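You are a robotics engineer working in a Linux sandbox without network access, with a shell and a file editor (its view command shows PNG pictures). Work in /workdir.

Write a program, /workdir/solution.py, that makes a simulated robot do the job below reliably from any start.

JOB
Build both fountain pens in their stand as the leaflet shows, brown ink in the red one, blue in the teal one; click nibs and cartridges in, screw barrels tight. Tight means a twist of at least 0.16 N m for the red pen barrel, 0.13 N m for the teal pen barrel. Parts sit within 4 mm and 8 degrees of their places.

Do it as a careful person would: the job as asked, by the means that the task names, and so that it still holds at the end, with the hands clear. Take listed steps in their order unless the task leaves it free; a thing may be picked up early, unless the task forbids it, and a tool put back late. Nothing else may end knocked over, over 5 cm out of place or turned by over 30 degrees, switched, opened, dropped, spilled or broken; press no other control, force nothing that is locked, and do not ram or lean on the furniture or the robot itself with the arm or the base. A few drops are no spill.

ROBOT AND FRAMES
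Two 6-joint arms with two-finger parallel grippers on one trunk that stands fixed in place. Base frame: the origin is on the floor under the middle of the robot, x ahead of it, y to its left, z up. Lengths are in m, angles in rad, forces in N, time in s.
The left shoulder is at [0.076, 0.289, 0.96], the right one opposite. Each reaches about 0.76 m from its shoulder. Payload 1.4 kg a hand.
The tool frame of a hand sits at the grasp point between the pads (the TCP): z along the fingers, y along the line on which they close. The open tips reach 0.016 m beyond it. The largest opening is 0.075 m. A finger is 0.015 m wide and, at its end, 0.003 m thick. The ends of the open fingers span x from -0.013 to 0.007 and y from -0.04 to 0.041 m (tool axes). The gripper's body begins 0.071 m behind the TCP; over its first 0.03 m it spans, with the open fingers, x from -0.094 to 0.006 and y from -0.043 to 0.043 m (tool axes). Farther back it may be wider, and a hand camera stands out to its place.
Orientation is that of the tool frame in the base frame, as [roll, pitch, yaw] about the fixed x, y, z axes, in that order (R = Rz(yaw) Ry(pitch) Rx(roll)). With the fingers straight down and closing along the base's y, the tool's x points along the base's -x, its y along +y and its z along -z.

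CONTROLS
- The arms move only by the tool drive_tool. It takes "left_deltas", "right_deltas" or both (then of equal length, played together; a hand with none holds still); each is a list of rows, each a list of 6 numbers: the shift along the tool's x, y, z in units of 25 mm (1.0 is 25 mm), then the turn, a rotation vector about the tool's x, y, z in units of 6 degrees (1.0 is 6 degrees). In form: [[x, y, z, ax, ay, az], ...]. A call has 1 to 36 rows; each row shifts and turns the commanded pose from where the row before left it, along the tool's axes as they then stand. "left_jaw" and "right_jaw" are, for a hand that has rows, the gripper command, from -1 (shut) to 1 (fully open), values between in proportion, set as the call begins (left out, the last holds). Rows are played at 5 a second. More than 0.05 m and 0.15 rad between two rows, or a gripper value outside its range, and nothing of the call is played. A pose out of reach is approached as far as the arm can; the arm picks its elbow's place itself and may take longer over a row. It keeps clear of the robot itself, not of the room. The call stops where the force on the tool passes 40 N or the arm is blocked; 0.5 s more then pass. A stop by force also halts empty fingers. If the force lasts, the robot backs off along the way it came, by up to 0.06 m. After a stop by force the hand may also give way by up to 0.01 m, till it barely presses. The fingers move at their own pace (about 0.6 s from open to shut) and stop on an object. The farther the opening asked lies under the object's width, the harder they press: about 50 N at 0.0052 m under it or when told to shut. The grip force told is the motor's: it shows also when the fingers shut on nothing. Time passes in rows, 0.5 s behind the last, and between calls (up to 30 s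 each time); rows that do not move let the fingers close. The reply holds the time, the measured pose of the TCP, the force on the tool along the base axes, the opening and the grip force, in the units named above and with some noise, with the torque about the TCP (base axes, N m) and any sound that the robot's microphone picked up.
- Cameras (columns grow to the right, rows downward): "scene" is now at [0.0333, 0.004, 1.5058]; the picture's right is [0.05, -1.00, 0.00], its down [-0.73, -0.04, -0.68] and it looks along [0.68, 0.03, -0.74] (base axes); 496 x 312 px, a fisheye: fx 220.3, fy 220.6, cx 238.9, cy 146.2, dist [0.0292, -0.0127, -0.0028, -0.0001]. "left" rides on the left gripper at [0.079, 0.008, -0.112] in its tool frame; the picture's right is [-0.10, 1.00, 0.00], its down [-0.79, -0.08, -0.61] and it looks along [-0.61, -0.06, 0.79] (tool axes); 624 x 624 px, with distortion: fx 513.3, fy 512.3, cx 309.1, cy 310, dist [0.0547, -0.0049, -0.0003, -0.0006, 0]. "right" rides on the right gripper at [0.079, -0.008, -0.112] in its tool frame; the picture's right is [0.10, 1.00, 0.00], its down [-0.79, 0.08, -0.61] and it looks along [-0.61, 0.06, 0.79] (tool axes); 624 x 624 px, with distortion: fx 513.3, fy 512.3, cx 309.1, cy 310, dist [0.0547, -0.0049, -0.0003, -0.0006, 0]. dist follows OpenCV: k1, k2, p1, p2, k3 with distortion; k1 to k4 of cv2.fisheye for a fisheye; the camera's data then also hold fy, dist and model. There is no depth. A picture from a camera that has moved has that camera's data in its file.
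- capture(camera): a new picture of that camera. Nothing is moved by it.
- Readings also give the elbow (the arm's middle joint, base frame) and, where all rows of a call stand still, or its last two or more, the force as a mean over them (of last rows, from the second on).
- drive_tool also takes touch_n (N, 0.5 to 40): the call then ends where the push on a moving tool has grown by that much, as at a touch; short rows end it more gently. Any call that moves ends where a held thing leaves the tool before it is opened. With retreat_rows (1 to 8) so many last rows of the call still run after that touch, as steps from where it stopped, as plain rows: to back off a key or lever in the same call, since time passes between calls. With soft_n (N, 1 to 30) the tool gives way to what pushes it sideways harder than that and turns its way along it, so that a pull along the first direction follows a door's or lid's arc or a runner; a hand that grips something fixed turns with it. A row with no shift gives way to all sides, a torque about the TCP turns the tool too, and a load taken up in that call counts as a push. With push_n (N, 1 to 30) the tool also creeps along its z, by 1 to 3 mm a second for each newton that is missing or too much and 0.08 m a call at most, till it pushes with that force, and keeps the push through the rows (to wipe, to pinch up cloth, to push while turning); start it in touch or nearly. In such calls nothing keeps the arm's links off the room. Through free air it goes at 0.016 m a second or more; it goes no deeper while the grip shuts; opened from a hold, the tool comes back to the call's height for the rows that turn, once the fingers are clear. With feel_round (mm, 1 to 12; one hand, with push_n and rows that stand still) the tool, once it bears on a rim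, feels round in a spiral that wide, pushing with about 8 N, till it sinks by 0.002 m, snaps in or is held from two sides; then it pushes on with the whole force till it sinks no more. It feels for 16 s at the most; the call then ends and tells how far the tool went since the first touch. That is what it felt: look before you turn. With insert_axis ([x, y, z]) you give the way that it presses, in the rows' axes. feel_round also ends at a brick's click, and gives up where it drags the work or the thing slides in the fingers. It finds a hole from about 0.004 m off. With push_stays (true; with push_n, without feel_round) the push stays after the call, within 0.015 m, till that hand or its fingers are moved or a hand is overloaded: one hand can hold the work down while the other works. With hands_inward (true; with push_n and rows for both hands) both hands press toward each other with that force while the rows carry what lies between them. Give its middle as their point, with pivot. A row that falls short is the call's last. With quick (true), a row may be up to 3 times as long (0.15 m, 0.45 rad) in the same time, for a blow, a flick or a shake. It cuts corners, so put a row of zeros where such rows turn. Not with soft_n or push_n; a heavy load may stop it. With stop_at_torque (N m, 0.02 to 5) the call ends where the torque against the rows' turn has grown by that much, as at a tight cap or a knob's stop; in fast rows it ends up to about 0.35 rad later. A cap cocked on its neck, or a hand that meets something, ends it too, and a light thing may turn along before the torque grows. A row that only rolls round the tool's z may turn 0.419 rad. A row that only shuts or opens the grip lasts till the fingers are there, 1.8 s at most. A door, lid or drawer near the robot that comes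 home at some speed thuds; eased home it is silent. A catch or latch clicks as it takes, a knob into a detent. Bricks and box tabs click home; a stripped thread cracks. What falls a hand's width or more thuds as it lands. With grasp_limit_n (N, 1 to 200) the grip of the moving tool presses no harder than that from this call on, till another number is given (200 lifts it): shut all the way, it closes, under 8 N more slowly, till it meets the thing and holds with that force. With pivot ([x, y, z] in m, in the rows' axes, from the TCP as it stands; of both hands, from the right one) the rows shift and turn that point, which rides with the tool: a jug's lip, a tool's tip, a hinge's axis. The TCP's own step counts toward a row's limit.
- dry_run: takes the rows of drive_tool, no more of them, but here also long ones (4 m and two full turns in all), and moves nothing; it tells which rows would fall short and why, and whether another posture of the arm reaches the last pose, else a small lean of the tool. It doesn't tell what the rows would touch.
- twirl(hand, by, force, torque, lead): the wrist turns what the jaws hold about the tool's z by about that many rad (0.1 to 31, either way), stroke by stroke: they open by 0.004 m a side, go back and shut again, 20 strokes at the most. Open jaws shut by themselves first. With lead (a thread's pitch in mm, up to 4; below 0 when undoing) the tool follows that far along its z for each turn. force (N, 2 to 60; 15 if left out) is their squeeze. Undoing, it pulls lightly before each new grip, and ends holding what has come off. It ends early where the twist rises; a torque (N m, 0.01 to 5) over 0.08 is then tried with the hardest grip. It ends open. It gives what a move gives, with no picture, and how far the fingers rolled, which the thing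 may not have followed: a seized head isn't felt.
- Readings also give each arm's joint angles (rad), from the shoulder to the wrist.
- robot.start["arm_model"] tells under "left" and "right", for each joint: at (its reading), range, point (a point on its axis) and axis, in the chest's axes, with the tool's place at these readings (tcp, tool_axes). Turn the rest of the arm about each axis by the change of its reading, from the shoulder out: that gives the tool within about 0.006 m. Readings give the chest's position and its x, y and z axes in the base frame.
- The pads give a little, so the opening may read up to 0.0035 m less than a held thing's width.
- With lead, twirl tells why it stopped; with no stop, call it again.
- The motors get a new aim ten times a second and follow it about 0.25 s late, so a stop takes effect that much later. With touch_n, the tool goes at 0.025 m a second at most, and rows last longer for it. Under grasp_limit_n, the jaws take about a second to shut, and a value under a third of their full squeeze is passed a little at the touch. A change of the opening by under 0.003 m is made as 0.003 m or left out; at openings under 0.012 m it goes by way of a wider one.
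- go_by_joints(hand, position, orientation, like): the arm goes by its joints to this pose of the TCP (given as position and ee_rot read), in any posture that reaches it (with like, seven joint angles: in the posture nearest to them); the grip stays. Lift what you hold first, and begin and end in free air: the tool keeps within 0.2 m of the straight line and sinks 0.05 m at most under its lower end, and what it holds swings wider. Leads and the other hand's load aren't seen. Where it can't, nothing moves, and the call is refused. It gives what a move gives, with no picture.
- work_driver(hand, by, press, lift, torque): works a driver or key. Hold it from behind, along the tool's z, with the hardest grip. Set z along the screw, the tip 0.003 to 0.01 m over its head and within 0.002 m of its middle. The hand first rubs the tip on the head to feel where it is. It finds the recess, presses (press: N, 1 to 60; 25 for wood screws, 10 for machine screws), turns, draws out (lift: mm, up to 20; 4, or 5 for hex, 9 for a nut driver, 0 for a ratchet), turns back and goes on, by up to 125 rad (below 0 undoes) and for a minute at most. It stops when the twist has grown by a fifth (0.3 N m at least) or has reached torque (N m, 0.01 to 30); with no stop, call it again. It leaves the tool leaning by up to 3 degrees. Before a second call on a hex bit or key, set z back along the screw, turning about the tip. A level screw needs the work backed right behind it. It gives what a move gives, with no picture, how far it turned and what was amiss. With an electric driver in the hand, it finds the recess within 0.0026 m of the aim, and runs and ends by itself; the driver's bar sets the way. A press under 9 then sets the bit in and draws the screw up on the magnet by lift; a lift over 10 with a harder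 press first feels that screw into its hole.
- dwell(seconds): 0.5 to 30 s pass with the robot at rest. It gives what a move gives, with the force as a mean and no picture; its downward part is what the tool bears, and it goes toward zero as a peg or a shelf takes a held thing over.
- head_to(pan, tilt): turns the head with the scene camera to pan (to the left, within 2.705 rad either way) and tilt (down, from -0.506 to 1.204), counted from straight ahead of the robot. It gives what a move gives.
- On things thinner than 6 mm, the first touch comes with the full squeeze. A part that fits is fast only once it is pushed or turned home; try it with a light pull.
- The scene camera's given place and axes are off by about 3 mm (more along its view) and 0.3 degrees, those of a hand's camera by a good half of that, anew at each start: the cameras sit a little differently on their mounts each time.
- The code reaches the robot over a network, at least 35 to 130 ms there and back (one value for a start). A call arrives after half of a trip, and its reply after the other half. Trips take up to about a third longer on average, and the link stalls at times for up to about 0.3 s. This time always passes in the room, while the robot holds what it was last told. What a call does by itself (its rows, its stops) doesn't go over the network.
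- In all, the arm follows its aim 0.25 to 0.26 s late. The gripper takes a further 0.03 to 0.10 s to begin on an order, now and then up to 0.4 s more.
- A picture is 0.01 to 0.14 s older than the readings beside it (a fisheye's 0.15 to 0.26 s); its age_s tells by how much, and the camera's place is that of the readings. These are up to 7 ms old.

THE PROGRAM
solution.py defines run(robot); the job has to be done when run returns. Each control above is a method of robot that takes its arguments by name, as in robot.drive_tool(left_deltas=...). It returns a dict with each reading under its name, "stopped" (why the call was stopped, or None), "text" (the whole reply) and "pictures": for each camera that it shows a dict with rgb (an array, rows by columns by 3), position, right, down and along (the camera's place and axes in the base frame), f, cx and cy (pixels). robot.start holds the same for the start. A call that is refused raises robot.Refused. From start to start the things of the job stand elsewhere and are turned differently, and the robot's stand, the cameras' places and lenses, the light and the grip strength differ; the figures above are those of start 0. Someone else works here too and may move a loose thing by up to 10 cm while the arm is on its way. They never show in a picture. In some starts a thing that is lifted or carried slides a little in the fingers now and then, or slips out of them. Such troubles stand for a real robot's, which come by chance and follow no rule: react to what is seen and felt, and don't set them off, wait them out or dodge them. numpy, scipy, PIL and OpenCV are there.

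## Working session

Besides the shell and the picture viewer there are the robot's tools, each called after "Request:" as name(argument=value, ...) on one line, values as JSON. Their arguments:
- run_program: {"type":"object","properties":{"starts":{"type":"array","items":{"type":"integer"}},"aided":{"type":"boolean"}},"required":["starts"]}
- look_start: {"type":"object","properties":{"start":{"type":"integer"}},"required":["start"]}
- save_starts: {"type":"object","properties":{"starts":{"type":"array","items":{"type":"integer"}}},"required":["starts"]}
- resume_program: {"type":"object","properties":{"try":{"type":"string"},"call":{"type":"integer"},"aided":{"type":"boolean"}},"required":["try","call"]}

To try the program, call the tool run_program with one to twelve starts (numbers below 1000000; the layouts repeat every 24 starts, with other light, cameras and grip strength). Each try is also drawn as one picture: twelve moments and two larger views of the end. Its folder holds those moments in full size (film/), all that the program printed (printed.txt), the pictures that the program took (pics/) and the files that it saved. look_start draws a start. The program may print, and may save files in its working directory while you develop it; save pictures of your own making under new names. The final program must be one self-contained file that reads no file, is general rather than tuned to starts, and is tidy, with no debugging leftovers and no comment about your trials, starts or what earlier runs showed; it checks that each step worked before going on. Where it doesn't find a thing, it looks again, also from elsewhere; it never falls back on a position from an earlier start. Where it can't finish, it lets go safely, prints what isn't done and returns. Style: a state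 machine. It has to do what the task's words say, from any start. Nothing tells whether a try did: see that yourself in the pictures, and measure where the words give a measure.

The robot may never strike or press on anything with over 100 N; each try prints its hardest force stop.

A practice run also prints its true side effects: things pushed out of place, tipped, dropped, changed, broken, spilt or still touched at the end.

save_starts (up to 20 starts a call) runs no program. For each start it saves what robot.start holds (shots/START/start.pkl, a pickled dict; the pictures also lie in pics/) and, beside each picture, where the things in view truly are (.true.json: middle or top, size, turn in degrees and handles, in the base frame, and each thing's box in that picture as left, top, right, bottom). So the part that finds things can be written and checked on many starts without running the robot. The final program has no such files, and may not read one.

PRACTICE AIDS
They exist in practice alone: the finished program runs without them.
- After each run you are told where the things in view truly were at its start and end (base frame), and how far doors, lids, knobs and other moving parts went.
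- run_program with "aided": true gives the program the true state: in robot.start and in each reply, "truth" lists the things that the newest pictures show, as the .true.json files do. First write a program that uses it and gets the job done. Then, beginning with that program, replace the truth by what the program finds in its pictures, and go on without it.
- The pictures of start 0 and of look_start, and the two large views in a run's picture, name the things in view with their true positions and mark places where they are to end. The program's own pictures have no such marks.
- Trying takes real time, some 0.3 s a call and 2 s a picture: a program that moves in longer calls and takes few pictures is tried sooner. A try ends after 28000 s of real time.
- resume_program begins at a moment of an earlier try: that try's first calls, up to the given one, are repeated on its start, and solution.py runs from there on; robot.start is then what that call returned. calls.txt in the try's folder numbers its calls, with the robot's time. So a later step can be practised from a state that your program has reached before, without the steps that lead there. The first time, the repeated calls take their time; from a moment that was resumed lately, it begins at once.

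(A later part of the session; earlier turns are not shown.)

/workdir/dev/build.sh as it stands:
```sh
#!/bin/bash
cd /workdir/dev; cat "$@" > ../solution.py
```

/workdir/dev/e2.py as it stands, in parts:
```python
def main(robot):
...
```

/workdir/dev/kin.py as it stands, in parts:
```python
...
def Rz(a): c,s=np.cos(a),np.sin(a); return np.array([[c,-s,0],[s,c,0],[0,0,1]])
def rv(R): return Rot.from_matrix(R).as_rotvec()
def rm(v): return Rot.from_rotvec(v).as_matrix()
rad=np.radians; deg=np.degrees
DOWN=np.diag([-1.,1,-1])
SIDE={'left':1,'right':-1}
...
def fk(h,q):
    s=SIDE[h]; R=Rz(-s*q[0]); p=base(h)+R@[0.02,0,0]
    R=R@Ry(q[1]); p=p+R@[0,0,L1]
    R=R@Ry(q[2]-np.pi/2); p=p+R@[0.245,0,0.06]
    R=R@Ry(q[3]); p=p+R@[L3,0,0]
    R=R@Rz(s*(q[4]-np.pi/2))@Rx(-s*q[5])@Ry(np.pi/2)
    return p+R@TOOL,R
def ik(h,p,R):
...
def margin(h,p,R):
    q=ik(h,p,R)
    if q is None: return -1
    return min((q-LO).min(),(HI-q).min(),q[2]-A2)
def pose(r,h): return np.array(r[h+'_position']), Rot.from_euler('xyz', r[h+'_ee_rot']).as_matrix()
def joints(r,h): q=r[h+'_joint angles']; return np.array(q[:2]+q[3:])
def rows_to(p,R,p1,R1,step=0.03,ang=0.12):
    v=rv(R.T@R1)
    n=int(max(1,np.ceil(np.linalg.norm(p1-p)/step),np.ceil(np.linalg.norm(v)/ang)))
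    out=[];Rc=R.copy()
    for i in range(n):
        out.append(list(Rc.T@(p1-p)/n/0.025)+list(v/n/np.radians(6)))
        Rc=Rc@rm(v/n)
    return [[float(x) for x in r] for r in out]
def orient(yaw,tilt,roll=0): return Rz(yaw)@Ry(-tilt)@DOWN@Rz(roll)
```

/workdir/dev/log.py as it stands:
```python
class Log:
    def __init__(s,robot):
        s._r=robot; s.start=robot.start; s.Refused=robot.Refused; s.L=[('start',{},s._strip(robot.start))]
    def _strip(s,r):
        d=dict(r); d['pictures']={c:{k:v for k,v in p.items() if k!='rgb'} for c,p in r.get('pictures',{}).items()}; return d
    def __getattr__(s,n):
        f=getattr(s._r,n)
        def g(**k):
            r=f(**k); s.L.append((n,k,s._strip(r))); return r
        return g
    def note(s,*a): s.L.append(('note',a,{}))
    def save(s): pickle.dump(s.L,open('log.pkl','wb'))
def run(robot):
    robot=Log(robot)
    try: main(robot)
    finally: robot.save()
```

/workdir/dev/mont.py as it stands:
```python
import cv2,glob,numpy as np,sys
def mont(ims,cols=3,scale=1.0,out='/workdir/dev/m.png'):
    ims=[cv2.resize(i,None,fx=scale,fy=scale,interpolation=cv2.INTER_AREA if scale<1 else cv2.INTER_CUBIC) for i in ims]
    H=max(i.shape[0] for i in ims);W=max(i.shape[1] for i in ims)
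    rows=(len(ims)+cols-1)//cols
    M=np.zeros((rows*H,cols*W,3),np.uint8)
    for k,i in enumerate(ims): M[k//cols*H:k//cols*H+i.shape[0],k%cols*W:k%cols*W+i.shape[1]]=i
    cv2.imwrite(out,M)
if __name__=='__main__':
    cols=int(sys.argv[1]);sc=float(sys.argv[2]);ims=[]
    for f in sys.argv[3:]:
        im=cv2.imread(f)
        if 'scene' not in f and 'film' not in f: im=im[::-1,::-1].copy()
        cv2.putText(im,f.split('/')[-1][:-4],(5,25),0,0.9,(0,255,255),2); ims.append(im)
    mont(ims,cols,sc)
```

View /workdir/dev/m.png

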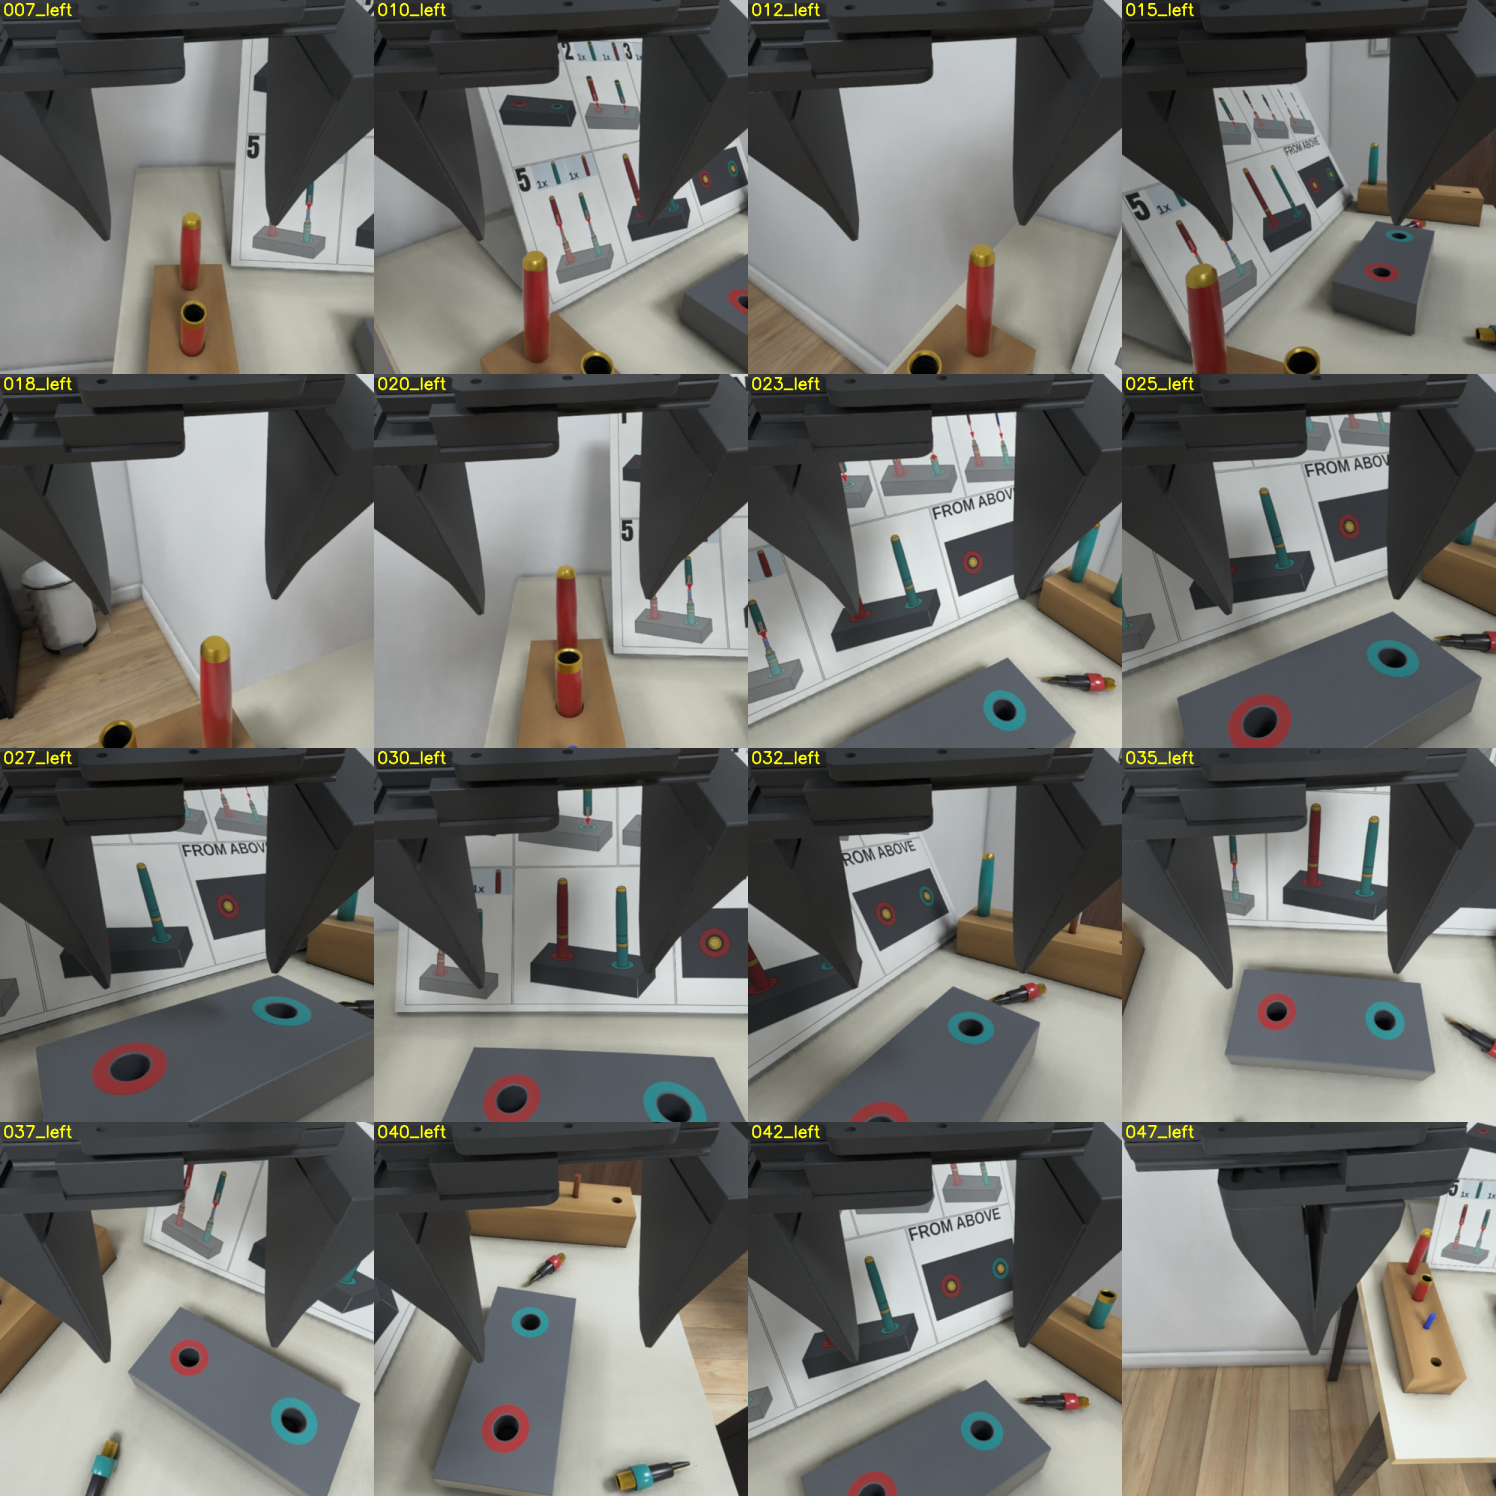

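```bash
cd /workdir/dev; cat > t.py <<'E'
from mont import *
R='../runs/006_start21/pics/'
def c(f,x0,y0,w,h,s,R=R):
    im=cv2.imread(R+f+'.png')[::-1,::-1]
    return cv2.resize(im[y0:y0+h,x0:x0+w],None,fx=s,fy=s,interpolation=cv2.INTER_CUBIC)
mont([c('040_left',370,510,150,110,4),c('025_left',500,400,124,100,4.5),c('027_left',140,470,150,110,4),c('020_left',250,310,150,280,2.2),c('018_left',280,420,150,200,3),c('047_left',430,170,190,300,2)],3)
E
python3 t.py
```

```text
(no output)
```

View /workdir/dev/m.png

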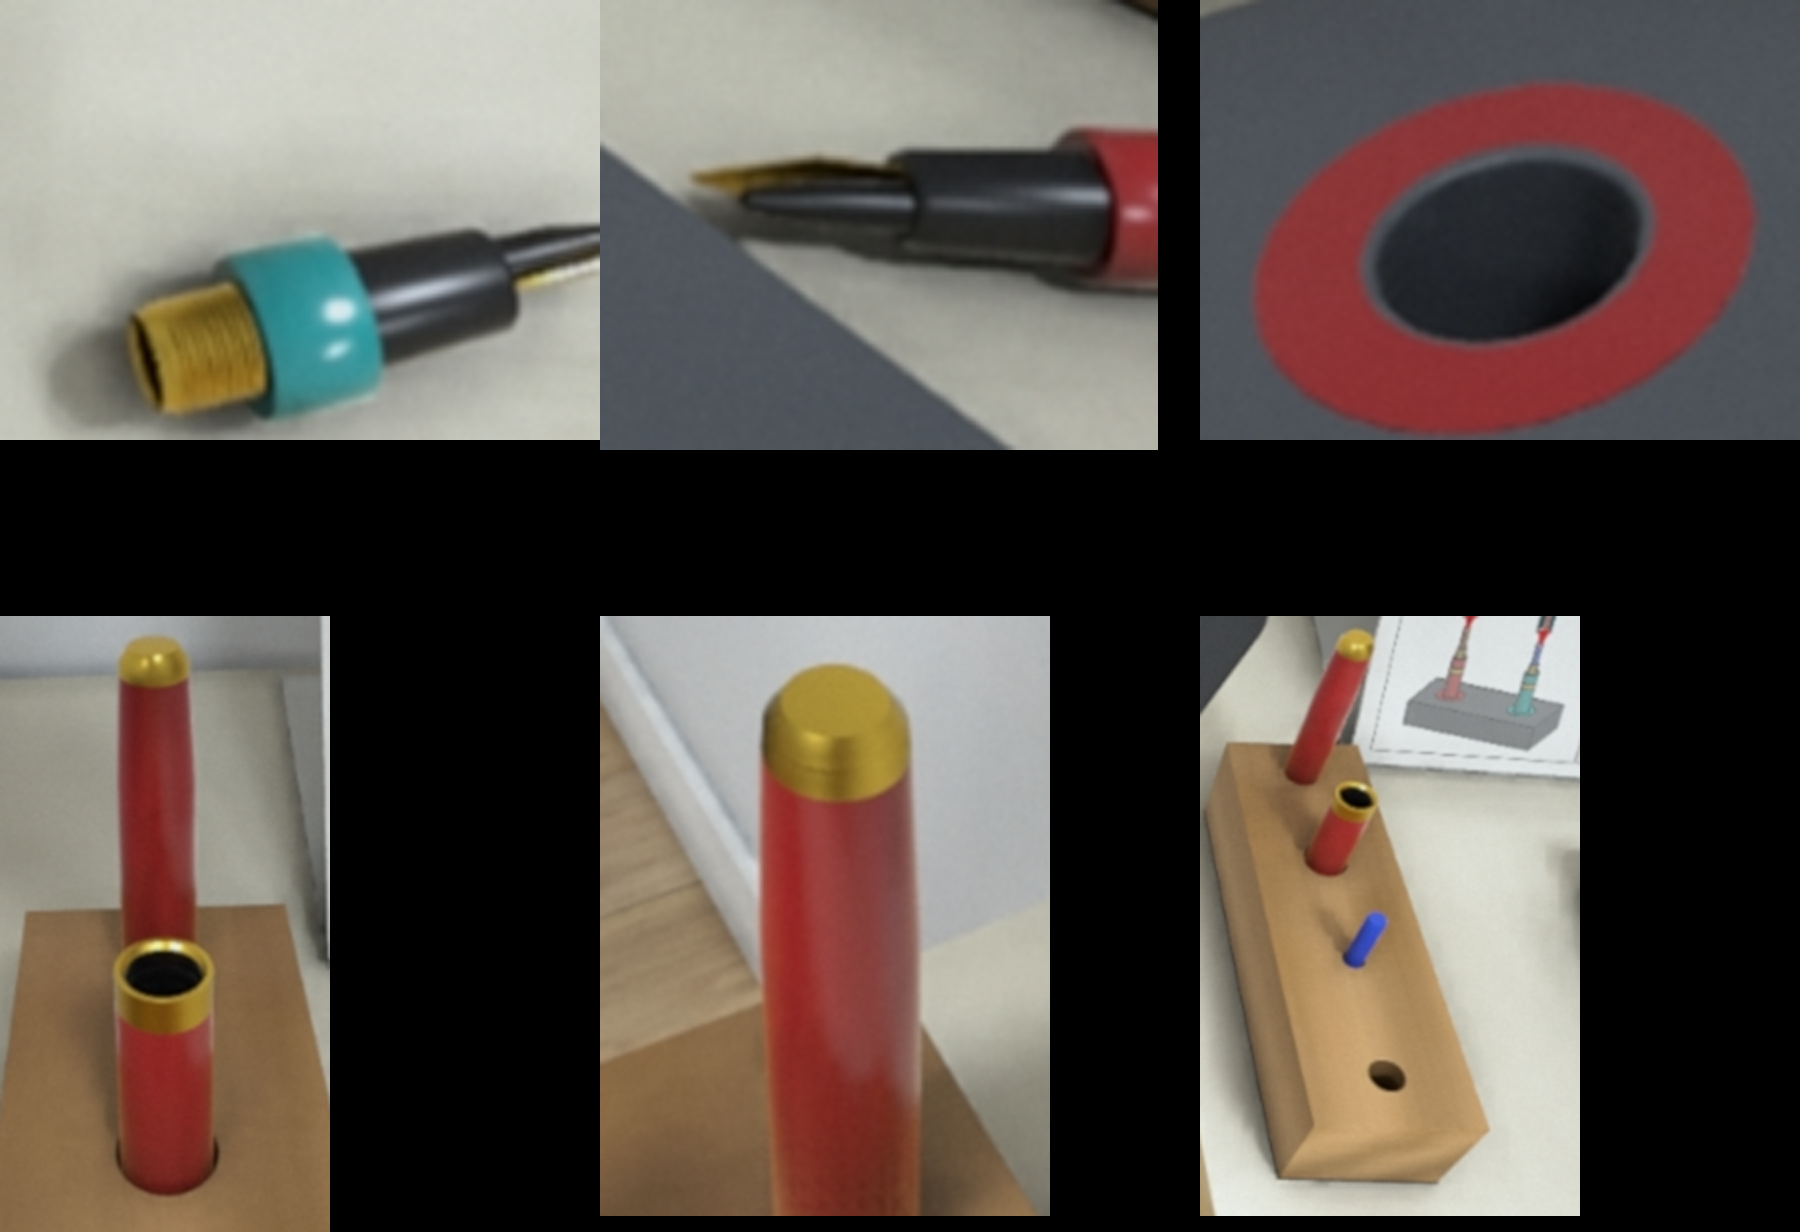

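```bash
cd /workdir/dev; cat > data.py <<'E'
import pickle,glob,json,cv2,numpy as np,os
def load(run):
    run=glob.glob(f'/workdir/runs/{run}*')[0]
    L=pickle.load(open(run+'/log.pkl','rb'))
    files={c:sorted(glob.glob(f'{run}/pics/*_{c}.png')) for c in('left','right','scene')}
    idx={c:0 for c in files}; shots=[]; last=None
    for n,k,r in L:
        if 'left_position' in r: last=r
        for c,p in r.get('pictures',{}).items():
            f=files[c][idx[c]]; idx[c]+=1
            p=dict(p); p['file']=f
            shots.append(dict(cam=c,pic=p,r=last,truth=r.get('truth')))
    return L,shots
def rgb(s):
    p=dict(s['pic']); p['rgb']=cv2.imread(p['file'])[:,:,::-1].copy(); return p
E
cat > t.py <<'E'
from kin import *
from data import *
L,S=load('006')
X=[];Y=[]
last=None
for n,k,r in L:
    if n=='note':
        _,h,p,R=k; q=joints(last,h); dq=ik(h,p,R)-q
        p0,R0=fk(h,q); J=np.zeros((6,6))
        for i in range(6):
            p1,R1=fk(h,q+1e-6*np.eye(6)[i]); J[:3,i]=(p1-p0)/1e-6; J[3:,i]=rv(R1@R0.T)/1e-6
        w=np.r_[last[h+'_ft_force'],last[h+'_torque']]
        X.append(dq);Y.append(J.T@w)
        print(h,deg(dq).round(2),(J.T@w).round(2))
    elif 'left_position' in r: last=r
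X=np.array(X);Y=np.array(Y)
for i in range(6):
    a=np.polyfit(X[:,i],Y[:,i],1); print(i,a,np.std(np.polyval(a,X[:,i])-Y[:,i]))
print([ (k,v) for k,v in L[5][2].items() if k not in('truth','text')])
for s in S[:3]+S[5:7]:
    if s['cam']!='scene':
        p,R=pose(s['r'],s['cam']); c=s['pic']; print(s['cam'],R.T@(c['position']-p),R.T@c['right'],R.T@c['along'],c['f'],c['cx'],c['cy'],c['dist'],c['age_s'])
E
python3 t.py
```

```text
left [ 0.57 -0.79 -1.19  0.87 -0.93  0.74] [-0.22  0.53  0.72  0.02  0.18 -0.09]
right [-0.12 -0.91  0.59 -0.91  0.39 -0.75] [ 0.24 -0.25 -1.26 -0.72 -0.18  0.06]
left [ 0.24  1.18 -1.37 -1.05  1.06  0.86] [-0.23  0.95  2.56  1.93 -0.   -0.11]
left [-0.38  0.45  0.79 -0.78 -0.92 -0.85] [ 0.14 -0.85 -1.13 -0.52 -0.02  0.03]
left [ 0.49  1.55 -1.93  1.63  1.09  1.08] [-0.75  0.77  2.45  1.76  0.19 -0.35]
left [-0.29  1.36 -1.4   1.11 -0.93 -0.74] [ 1.07  0.9   2.66  1.81 -0.26  0.37]
left [ 0.43  1.71 -1.82  1.29  1.06  1.37] [-0.89  1.26  3.08  2.49  0.06 -0.5 ]
left [-0.18 -1.59  1.11 -1.17 -0.66 -0.53] [ 0.51 -0.63 -2.04 -1.27 -0.17  0.17]
left [ 0.14  1.72 -1.6   1.01 -0.83 -0.64] [0.06 1.45 3.13 2.4  0.02 0.1 ]
left [ 0.13 -1.63  0.6  -1.13 -0.8  -0.61] [-0.01 -0.46 -1.93 -1.4   0.03  0.07]
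left [ 0.08 -1.72  0.96 -1.09 -0.82 -0.46] [ 0.18 -0.33 -2.04 -1.29 -0.05  0.1 ]
left [ 0.58  1.47 -1.3   0.9   1.17  1.17] [-0.94  0.77  2.14  1.55  0.3  -0.32]
left [-0.49 -0.79 -1.85  1.33 -1.16 -0.91] [ 0.77  1.57  1.72  0.76 -0.17  0.13]
left [-0.28  2.02 -2.23  1.38  0.79  0.98] [ 0.92  2.01  3.5   3.09 -0.15 -0.39]
left [-0.37 -1.95  0.86 -1.06  0.79  1.16] [-0.22 -1.18 -2.87 -2.6  -0.19  0.38]
left [ 0.45 -2.06  0.64 -0.79  0.79 -0.8 ] [ 0.29 -1.48 -3.26 -3.02 -0.03 -0.34]
left [-0.38 -1.54  0.29 -0.6   0.95  1.02] [ 0.18 -1.07 -3.07 -2.63 -0.11 -0.08]
left [-0.06 -0.82  0.96 -1.52  0.64  1.39] [ 0.14 -0.51 -1.55 -0.9  -0.09 -0.01]
left [-0.06 -0.82  0.79 -0.83  0.64  0.7 ] [ 0.15 -0.4  -1.83 -1.24 -0.11 -0.04]
left [-0.06  1.1  -1.59  1.21 -0.41 -0.75] [ 0.05  0.62  2.11  1.16 -0.15  0.21]
right [ 0.43  1.18 -1.27 -1.18  1.05  0.9 ] [-0.07  0.31  2.15  1.86 -0.03 -0.17]
right [-0.36 -0.19  0.92 -1.45 -0.81 -0.86] [ 0.12 -0.94 -1.52 -0.76 -0.01  0.06]
right [ 0.41  1.33 -1.3   1.52  0.81  0.99] [-0.82  0.54  2.08  1.49  0.26 -0.31]
right [-0.32  1.19 -1.19  1.08 -0.57 -0.67] [ 0.84  0.75  2.56  1.72 -0.26  0.32]
right [ 0.19  1.11 -0.85  0.97  0.99  1.12] [-1.34  0.93  2.79  2.22  0.29 -0.44]
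right [-0.23 -1.61  0.88 -1.2  -0.95 -0.64] [ 0.59 -0.36 -1.98 -1.29 -0.25  0.2 ]
right [ 0.43  1.49 -1.02  1.22 -0.65 -0.58] [0.1  1.76 3.24 2.57 0.01 0.06]
right [ 0.49 -1.83  0.47 -1.02  0.32 -0.54] [-0.38 -0.46 -2.29 -1.77  0.1   0.08]
right [ 0.52 -2.01  0.73 -1.34  1.1  -0.66] [-0.54  0.05 -1.8  -1.23  0.08  0.03]
right [ 0.5   2.   -2.01  1.93  1.21  1.24] [-0.74  1.32  2.87  2.02  0.18 -0.32]
right [-0.34 -1.21 -1.4   1.35 -0.62 -0.66] [-0.26  1.88  1.6   0.54  0.18  0.07]
right [-0.43  1.52 -0.85  0.91 -0.53  0.98] [ 0.56  1.71  3.08  2.79  0.12 -0.54]
right [ 0.31 -2.75  1.56 -1.76 -0.54 -0.69] [ 0.06 -1.01 -3.19 -3.05  0.03  0.1 ]
right [-0.18 -0.99  0.67 -1.8   0.07  1.1 ] [ 0.37 -0.2  -1.72 -1.34 -0.17  0.01]
right [-0.18 -0.88  0.56 -0.94  0.07  0.99] [ 0.31 -0.45 -1.61 -1.02 -0.13 -0.  ]
right [-0.46  1.33 -1.42  1.21 -0.18 -0.92] [ 0.36  0.44  1.96  1.17 -0.43  0.24]
0 [-60.283    0.0542] 0.4006758198697962
1 [27.2164  0.3071] 0.6630697075947976
2 [-107.3715   -0.4268] 0.8452891427101435
3 [66.4348  0.2263] 1.136470397667779
4 [ 3.9051 -0.0309] 0.15965647165499458
5 [-9.6802 -0.013 ] 0.18624465402050522
[('stopped', None), ('t', 5.1), ('left_position', [0.2782, 0.4047, 0.9929]), ('left_ee_rot', [3.133, -0.023, 3.138]), ('left_ft_force', [-1.8, 0.5, -3.3]), ('left_torque', [0.1, -0.04, -0.01]), ('left_finger_gap', 0.075), ('left_grasp_force', 0.1), ('left_joint angles', [-0.37, 0.054, 0.0, 1.724, 1.381, 1.587, -0.374]), ('left_elbow', [0.092, 0.3121, 1.2239]), ('right_position', [0.2797, -0.3975, 0.9992]), ('right_ee_rot', [3.128, -0.018, 3.133]), ('right_ft_force', [3.4, 0.0, 1.3]), ('right_torque', [0.04, 0.08, -0.06]), ('right_finger_gap', 0.075), ('right_grasp_force', 0.0), ('right_joint angles', [-0.36, 0.054, 0.0, 1.696, 1.412, 1.564, -0.349]), ('right_elbow',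 [0.0919, -0.312, 1.2241]), ('chest position', [0.0, -0.0001, 0.96]), ('chest axes', [[1.0, 0.0, 0.0], [0.0, 1.0, 0.0], [0.0, 0.0, 1.0]]), ('head pan, tilt', [0.0, 1.002]), ('pictures', {})]
right [ 0.0789 -0.0089 -0.1113] [ 0.0968  0.9952 -0.0004] [-0.6087  0.0595  0.7912] 513.3 309.1 310.0 [ 0.0547 -0.0049 -0.0003 -0.0006  0.    ] 0.084
left [ 0.0787  0.0084 -0.113 ] [-0.0971  0.9953 -0.0006] [-0.6088 -0.059   0.7912] 513.3 309.1 310.0 [ 0.0547 -0.0049 -0.0003 -0.0006  0.    ] 0.086
left [ 0.0792  0.0088 -0.1133] [-0.0985  0.9952  0.0012] [-0.6087 -0.0611  0.791 ] 513.3 309.1 310.0 [ 0.0547 -0.0049 -0.0003 -0.0006  0.    ] 0.092
left [ 0.0779  0.0085 -0.1124] [-0.0985  0.9952 -0.0002] [-0.6093 -0.0601  0.7907] 513.3 309.1 310.0 [ 0.0547 -0.0049 -0.0003 -0.0006  0.    ] 0.096
```

```bash
cd /workdir/dev; cat > t.py <<'E'
from kin import *
from data import *
from scipy.optimize import least_squares
L,S=load('006')
D=[]
last=None
for n,k,r in L:
    if n=='note':
        _,h,p,R=k; q=joints(last,h); dq=ik(h,p,R)-q
        p0,R0=fk(h,q); J=np.zeros((6,6))
        for i in range(6):
            p1,R1=fk(h,q+1e-6*np.eye(6)[i]); J[:3,i]=(p1-p0)/1e-6; J[3:,i]=rv(R1@R0.T)/1e-6
        D.append((J,dq,np.r_[last[h+'_ft_force'],last[h+'_torque']]))
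    elif 'left_position' in r: last=r
def res(x,mode):
    o=[]
    for J,dq,w in D:
        t=-x[:6]*dq
        if mode==0: F=np.linalg.pinv(J[:3].T)@t; o.append(F-w[:3])
        if mode==1:
            W=np.diag([1,1,1,x[6],x[6],x[6]]); A=J.T@W
            e=W@np.linalg.solve(A.T@A+x[7]**2*np.eye(6),A.T@t); o.append((e-w)*[1,1,1,10,10,10])
        if mode==2:
            e=np.linalg.solve(J.T,t); o.append((e-w)[:3])
    return np.concatenate(o)
for m in(0,1,2):
    s=least_squares(res,[80,80,80,10,10,10,.3,.02],args=(m,)); print(m,s.x,np.std(s.fun))
for s in S[:12]:
    if s['cam']!='scene':
        p,R=pose(s['r'],s['cam']); c=s['pic']; print(s['cam'],R.T@(c['position']-p),R.T@c['right'],R.T@c['along'])
E
python3 t.py
```

```text
0 [ 77.4737  16.8247 154.2228 -13.7891 -27.3952 -69.8432   0.3      0.02  ] 2.4148069943506734
1 [    28.3305     30.9306    153.8556     -7.5575      3.4305      8.6417 -47621.1702     -0.2435] 2.3981617829837383
2 [32.4379 41.6508 14.435   9.6319 18.2321  1.7056  0.3     0.02  ] 1.3670922299813724
right [ 0.0789 -0.0089 -0.1113] [ 0.0968  0.9952 -0.0004] [-0.6087  0.0595  0.7912]
left [ 0.0787  0.0084 -0.113 ] [-0.0971  0.9953 -0.0006] [-0.6088 -0.059   0.7912]
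left [ 0.0787  0.0086 -0.1132] [-0.0982  0.9951  0.0003] [-0.6086 -0.0603  0.7912]
left [ 0.0792  0.0088 -0.1133] [-0.0985  0.9952  0.0012] [-0.6087 -0.0611  0.791 ]
left [ 0.0779  0.0085 -0.1124] [-0.0985  0.9952 -0.0002] [-0.6093 -0.0601  0.7907]
left [ 0.0792  0.0085 -0.1133] [-0.0987  0.9951  0.0008] [-0.6093 -0.0611  0.7906]
left [ 0.0777  0.0079 -0.1126] [-0.0965  0.9954 -0.0005] [-0.6093 -0.0586  0.7907]
left [ 0.0784  0.0086 -0.113 ] [-0.0982  0.9952  0.0001] [-0.609  -0.0602  0.7909]
left [ 0.0792  0.0087 -0.1133] [-0.0989  0.9951 -0.0008] [-0.6092 -0.0599  0.7907]
left [ 0.0796  0.0088 -0.1132] [-0.0981  0.9952  0.0004] [-0.6093 -0.0603  0.7907]
```

```bash
cd /workdir/dev; cat > vis0.py <<'E'
from kin import *
import cv2
from scipy import ndimage
from scipy.optimize import least_squares
class View:
    def __init__(s,pic):
        s.rgb=pic['rgb']; s.img=cv2.GaussianBlur(pic['rgb'].astype(np.float32),(0,0),0.7)
        s.R=np.array([pic['right'],pic['down'],pic['along']],float).T; s.R=Rot.from_matrix(s.R).as_matrix(); s.t=np.array(pic['position'],float)
        s.f=np.array([pic['f'],pic.get('fy',pic['f'])]); s.c=np.array([pic['cx'],pic['cy']]); s.k=np.array(pic['dist']); s.fish=pic['model']=='fisheye'
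        s.h,s.w=s.rgb.shape[:2]
    def pix(s,P):
        P=np.asarray(P,float); z=np.maximum(P[...,2],1e-3); x=P[...,0]/z; y=P[...,1]/z; r2=x*x+y*y; k=s.k
        if s.fish:
            r=np.sqrt(r2)+1e-12; t=np.arctan(r); t2=t*t; g=t*(1+t2*(k[0]+t2*(k[1]+t2*(k[2]+t2*k[3]))))/r; u,v=x*g,y*g
        else:
            q=np.minimum(r2,2); g=1+q*(k[0]+q*(k[1]+q*k[4])); u=x*g+2*k[2]*x*y+k[3]*(q+2*x*x); v=y*g+k[2]*(q+2*y*y)+2*k[3]*x*y
        return np.stack([u,v],-1)*s.f+s.c
    def project(s,P): return s.pix((np.asarray(P)-s.t)@s.R)
    def rays(s,uv):
        K=np.array([[s.f[0],0,s.c[0]],[0,s.f[1],s.c[1]],[0,0,1]]); uv=np.asarray(uv,float).reshape(-1,1,2)
        xy=(cv2.fisheye.undistortPoints(uv,K,s.k) if s.fish else cv2.undistortPoints(uv,K,s.k)).reshape(-1,2)
        d=np.c_[xy,np.ones(len(xy))]; return d/np.linalg.norm(d,axis=1,keepdims=True)
    def on_plane(s,uv,z):
        d=s.rays(uv)@s.R.T; return s.t+d*((z-s.t[2])/d[:,2])[:,None]
    def sample(s,uv):
        uv=uv.astype(np.float32); return np.stack([ndimage.map_coordinates(s.img[...,c],[uv[...,1],uv[...,0]],order=1,mode='nearest') for c in range(3)],-1)
def blobs(v,col,minarea=30):
    r,g,b=v.img.transpose(2,0,1)+8
    m={'red':(r>1.7*g)&(r>1.6*b)&(g<1.25*b),'teal':(g>1.6*r)&(b>1.6*r)&(b<1.3*g)}[col]
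    n,lab,st,cen=cv2.connectedComponentsWithStats(m.astype(np.uint8))
    return [(cen[i],st[i]) for i in range(1,n) if st[i,4]>minarea]
def stand_edges(cam,g):
    d,ro,ri=g
    P=[];N=[];K=[]
    a=np.linspace(0,2*np.pi,40,endpoint=False); u=np.c_[np.cos(a),np.sin(a),0*a]
    for sx in(-1,1):
        for r,k in((ro,1),(ri,2)):
            P.append([sx*d,0,0.032]+r*u); N.append(u); K+= [k]*len(a)
    hx,hy=0.08,0.0375
    for n,t,hn,ht in(([1,0,0],[0,1,0],hx,hy),([-1,0,0],[0,1,0],hx,hy),([0,1,0],[1,0,0],hy,hx),([0,-1,0],[1,0,0],hy,hx)):
        n=np.array(n,float);t=np.array(t,float); w=np.linspace(-ht+.004,ht-.004,int(ht/0.002))[:,None]
        front=cam@n>hn
        if not front: P.append(n*hn+w*t+[0,0,0.032]); N.append(n+0*w); K+=[0]*len(w)
        else: P.append(n*hn+w*t); N.append(n+0*w); K+=[3]*len(w)
    return np.vstack(P),np.vstack(N),np.array(K)
def search(v,uv,n,w):
    o=np.arange(-w-1,w+1.01,0.5); S=v.sample(uv[:,None]+n[:,None]*o[None,:,None]); S=np.sqrt(S)
    G=np.linalg.norm(S[:,2:]-S[:,:-2],axis=2); o=o[1:-1]
    i=np.clip((G*(1-0.3*(o/w)**2)).argmax(1),1,len(o)-2); k=np.arange(len(uv)); a,b,c=G[k,i-1],G[k,i],G[k,i+1]
    return o[i]+0.5*np.clip(0.5*(a-c)/np.minimum(a-2*b+c,-1e-6),-1,1),b
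def fit_stand(v,c,yaw,g,free=False,dbg=None):
    Ro=Rz(yaw); o=np.array([c[0],c[1],0.74]); R0,t0=v.R.copy(),v.t.copy()
    def cam(x): return rm(x[:3])@R0,t0+x[3:6]
    x=np.r_[np.zeros(6),g]
    def pr(x,P): R,t=cam(x); return v.pix((P@Ro.T+o-t)@R)
    obs=[]
    for col,sx in(('red',1),('teal',-1)):
        best=None
        for sg in(1,):
            p=np.array([[sx*g[0],0,0.032]]); u=pr(x,p)[0]
            B=[b for b in blobs(v,col,400) if np.linalg.norm(b[0]-u)<70]
            if B: obs.append((p[0],min(B,key=lambda b:np.linalg.norm(b[0]-u))[0]))
    if len(obs)<2: return None
    x[:6]=least_squares(lambda y:np.r_[(pr(y,np.array([a for a,b in obs]))-[b for a,b in obs]).ravel()/3,y[:3]/0.06,y[3:]/0.012],x[:6]).x
    for w in(16,10,6,4,3,3):
        cm=Ro.T@(cam(x)[1]-o); P,N,K=stand_edges(cm,x[6:]); uv=pr(x,P); n=pr(x,P+N*1e-4)-uv
        T=np.cross(N,[0,0,1]); t=pr(x,P+T*1e-4)-uv; t/=np.linalg.norm(t,axis=1,keepdims=True); n=np.c_[-t[:,1],t[:,0]]
        ok=(uv>3).all(1)&(uv<620).all(1)
        d,st=search(v,uv,n,w); ok&=st>0.4
        if w>6: ok&=K!=2
        tg=uv+n*d[:,None]
        def res(y):
            P=stand_edges(cm,y[6:] if free and w<5 else g)[0]
            return np.r_[(((pr(y,P)-tg)*n).sum(1)*np.where(K==3,0.3,1))[ok],y[:3]/0.3,y[3:6]/0.05,(y[6:]-g)/0.003]
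        s=least_squares(res,x,loss='cauchy',f_scale=w/6,x_scale=[1,1,1,.2,.2,.2,.1,.1,.1]); x=s.x
    if dbg is not None:
        im=v.rgb[:,:,::-1].copy()
        for a,b,k in zip(pr(x,P),tg,ok):
            if k: cv2.circle(im,tuple(np.round(a).astype(int)),1,(0,255,0) if np.linalg.norm(a-b)<1 else(0,0,255),-1)
        dbg.append(im[::-1,::-1].copy())
    return x,np.median(np.abs(s.fun)),[np.median(((pr(x,P)-tg)*n).sum(1)[ok&(K==k)]) for k in range(4)]
E
cat > t.py <<'E'
from vis0 import *
from data import *
from mont import *
L,S=load('006')
dbg=[]
for s in S:
    if s['cam']=='scene': continue
    v=View(rgb(s)); o=fit_stand(v,[0.444,0.015],rad(-98+180),np.array([0.045,0.017,0.009]),True,dbg)
    if o is None: continue
    x,e,m=o; p,R=pose(s['r'],s['cam']); dp=v.t+x[3:6]+rm(x[:3])@(p-v.t)-p
    print(s['pic']['file'][-13:],'rot',deg(x[:3]).round(2),'tcp',(dp*1000).round(1),'geo',(x[6:]*1000).round(2),round(e,2),np.round(m,2),joints(s['r'],s['cam']).round(2))
mont(dbg[:12],4,0.6)
E
python3 t.py
```

```text
/015_left.png rot [-2.21  3.32  2.06] tcp [-3.4  2.6  0.9] geo [45.37 16.15  8.13] 0.3 [-0.11 -0.08 -0.14 -3.72] [ 0.09  0.44  1.67  0.73  1.04 -1.04]
/025_left.png rot [-0.7   3.01  1.7 ] tcp [ 1.6  9.7 -8.3] geo [45.22 16.09  8.45] 0.3 [-0.05  0.08 -0.03 -3.53] [0.64 0.58 1.59 0.48 1.6  0.04]
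/027_left.png rot [-0.67  3.18  1.08] tcp [ 2.  10.  -9.4] geo [45.21 15.99  8.47] 0.31 [-0.02  0.12 -0.11   nan] [0.64 0.53 1.88 0.07 1.61 0.03]
/030_left.png rot [-0.69  2.71  1.77] tcp [ 2.7 10.6 -7.6] geo [45.19 16.19  8.48] 0.16 [-0.03  0.12  0.03   nan] [0.69 0.58 1.52 0.61 1.88 0.61]
/035_left.png rot [-0.52  2.42  2.8 ] tcp [ 1.6  5.1 -2.2] geo [45.24 16.09  8.33] 0.18 [-0.04 -0.01 -0.03 -0.99] [0.58 0.92 0.78 1.42 1.56 0.56]
/037_left.png rot [-0.22  2.65  2.95] tcp [ 0.3  6.3 -3.2] geo [45.23 16.07  8.33] 0.15 [ 0.   -0.   -0.06 -0.78] [0.55 0.88 0.93 1.37 1.56 1.05]
/040_left.png rot [-0.24  3.15  3.37] tcp [-0.4  8.8 -6.1] geo [45.31 16.05  8.38] 0.14 [-0.04  0.01 -0.01  0.48] [ 0.7   0.93  0.85  1.4   1.56 -0.85]
/042_left.png rot [-4.58  7.72 -0.59] tcp [ 13.4  12.1 -17.8] geo [44.26 15.45  8.14] 0.41 [-0.02  0.12  0.04  0.26] [0.65 0.7  1.15 0.97 1.56 0.01]
057_right.png rot [-2.18 -3.81  0.22] tcp [-1.9  3.   7.9] geo [45.48 16.13  8.26] 0.14 [-0.01  0.02 -0.08  0.22] [ 0.17  0.33  1.83  0.63  1.06 -0.96]
069_right.png rot [-0.38 -3.89 -1.02] tcp [-6.2  8.6 13. ] geo [45.26 16.28  8.65] 0.23 [ 0.01  0.04 -0.16 -1.03] [0.69 0.6  1.78 0.11 1.61 0.08]
077_right.png rot [-1.19 -5.44  1.47] tcp [-2.8 10.9  2.8] geo [45.2  16.09  8.42] 0.18 [-0.03  0.02  0.01 -1.79] [0.6  0.93 0.76 1.42 1.58 1.1 ]
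numpy/_core/fromnumeric.py:3860: RuntimeWarning: Mean of empty slice.
  return _methods._mean(a, axis=axis, dtype=dtype,
numpy/_core/_methods.py:144: RuntimeWarning: invalid value encountered in scalar divide
  ret = ret.dtype.type(ret / rcount)
```

View /workdir/dev/m.png

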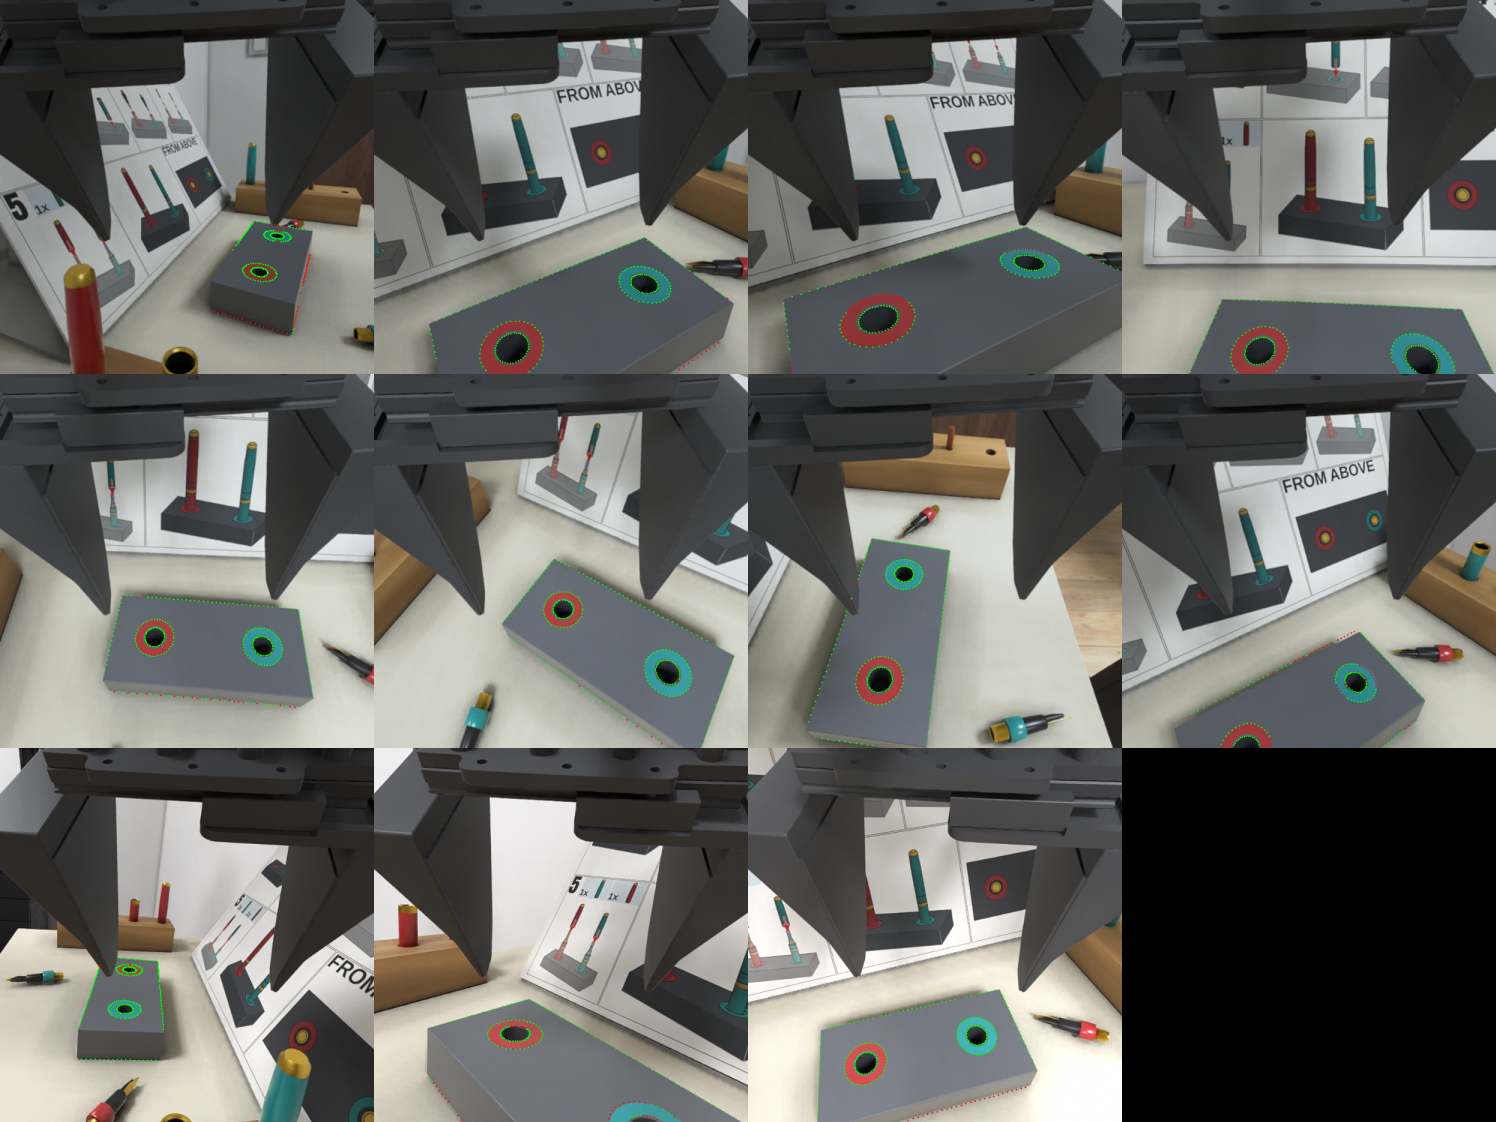

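```bash
cd /workdir
cd dev; cat > t.py <<'E'
from mont import *
import json
ims=[]
for s in (3,4,6,7,8,9,12,13,14,16,17,19,20,22,23):
    best=max(('left','right'),key=lambda c:sum('box' in t for t in json.load(open(f'../shots/{s}/pics/000_{c}.true.json'))['things']))
    ims.append(cv2.imread(f'../shots/{s}/pics/000_{best}.png')[:470][::-1,::-1])
mont(ims,5,0.5)
E
python3 t.py
```

```text
(no output)
```

View /workdir/dev/m.png

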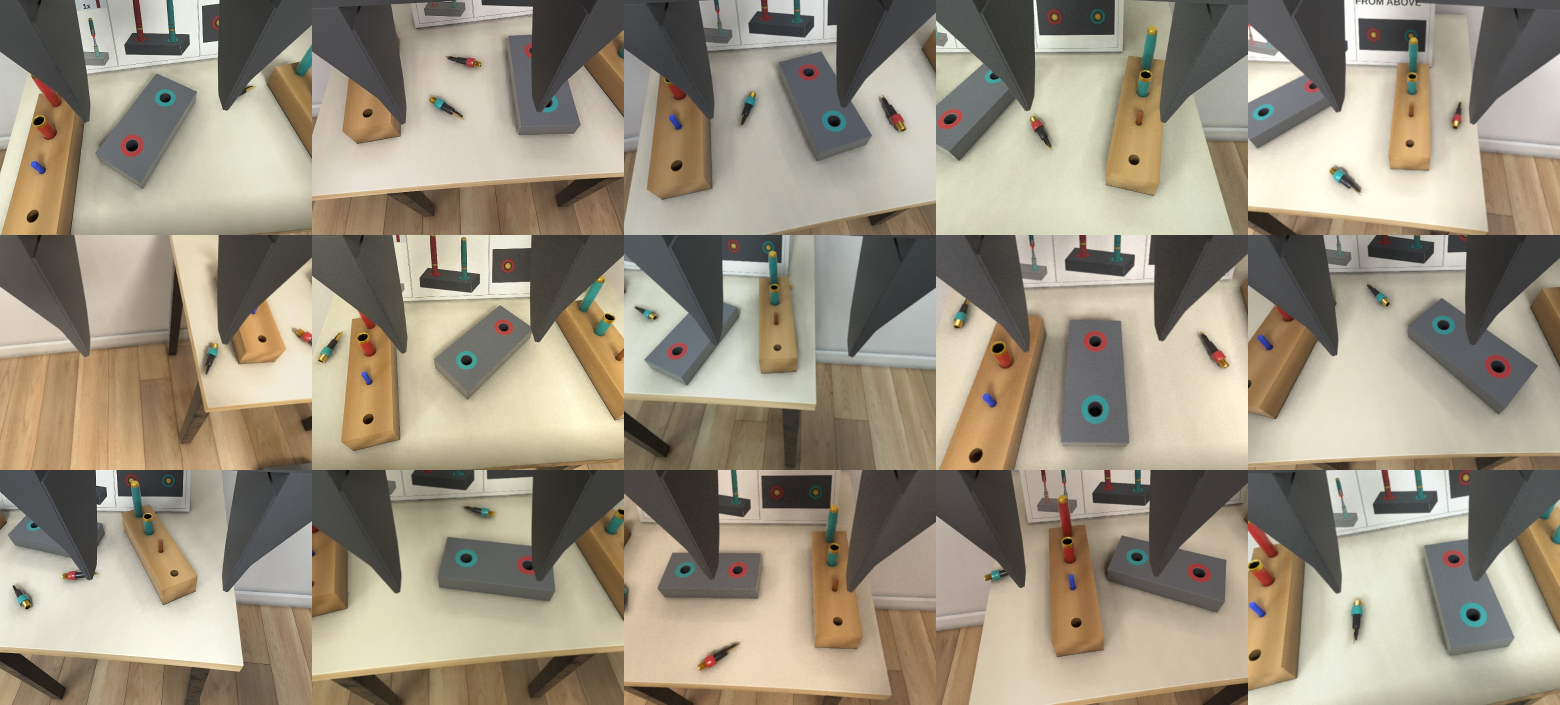

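```bash
cd /workdir/dev; cat > e3.py <<'E'
def main(robot):
    r=robot.start
    cmd={h:pose(r,h) for h in SIDE}
    def go(h,p1,R1,**k):
        nonlocal r
        p1=np.array(p1,float)
        if margin(h,p1,R1)<0.02: print('skip',p1); return False
        r=robot.drive_tool(**{h+'_deltas':rows_to(*cmd[h],p1,R1)+[[0]*6]*2},**k)
        cmd[h]=(p1,R1); robot.note('cmd',h,p1,R1)
        if r['stopped']: print(r['stopped'])
        return True
    go('left',[0.33,0.10,0.88],DOWN)
    go('right',[0.33,-0.12,0.98],orient(rad(90),rad(45))); robot.capture(camera='right')
    go('right',[0.33,-0.04,0.93],orient(rad(90),rad(45))); robot.capture(camera='right')
    go('left',[0.33,0.10,0.88],DOWN,left_jaw=-1); robot.capture(camera='right'); robot.capture(camera='left')
    go('right',[0.33,-0.12,0.98],orient(rad(90),rad(45)))
    go('left',[0.33,0.10,0.88],orient(rad(90),0),left_jaw=0); robot.capture(camera='right'); robot.capture(camera='left')
    go('left',[0.33,0.10,0.88],orient(rad(-90),0),left_jaw=1); robot.capture(camera='right'); robot.capture(camera='left')
    go('right',[0.28,-0.4,1.0],DOWN)
    R=orient(rad(-35),rad(25));p=np.array([0.41,0.04,0.86])
    go('left',p+[0,0,0.05],R);go('left',p,R)
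    for d in ([0,0,-1],[0,0,-1],[0,0,1],[0,0,1],[0,0,1],[0,0,-1],[0,0,-1],[1,0,0],[1,0,0],[-1,0,0],[-1,0,0],[0,1,0],[0,1,0],[0,-1,0],[0,-1,0]):
        p=p+np.array(d)*0.012; go('left',p,R); robot.capture(camera='left')
    for a in (6,-6,-6,6):
        R=R@Rz(rad(a)); go('left',p,R); robot.capture(camera='left')
    R=orient(rad(-10),rad(10)); p=np.array([0.375,0.02,0.86]); go('left',p,R,left_jaw=-1)
    p[2]=0.785; go('left',p,R)
    for i in range(12):
        p=p+[0.005,0,0]; go('left',p,R)
        print(r['left_position'],r['left_ft_force'],r['left_torque'],[t['centre'] for t in r['truth'] if t['name']=='pen stand'])
    go('left',p+[-0.03,0,0.08],R); robot.capture(camera='left')
E
./build.sh kin.py e3.py log.py
```

```text
(no output)
```

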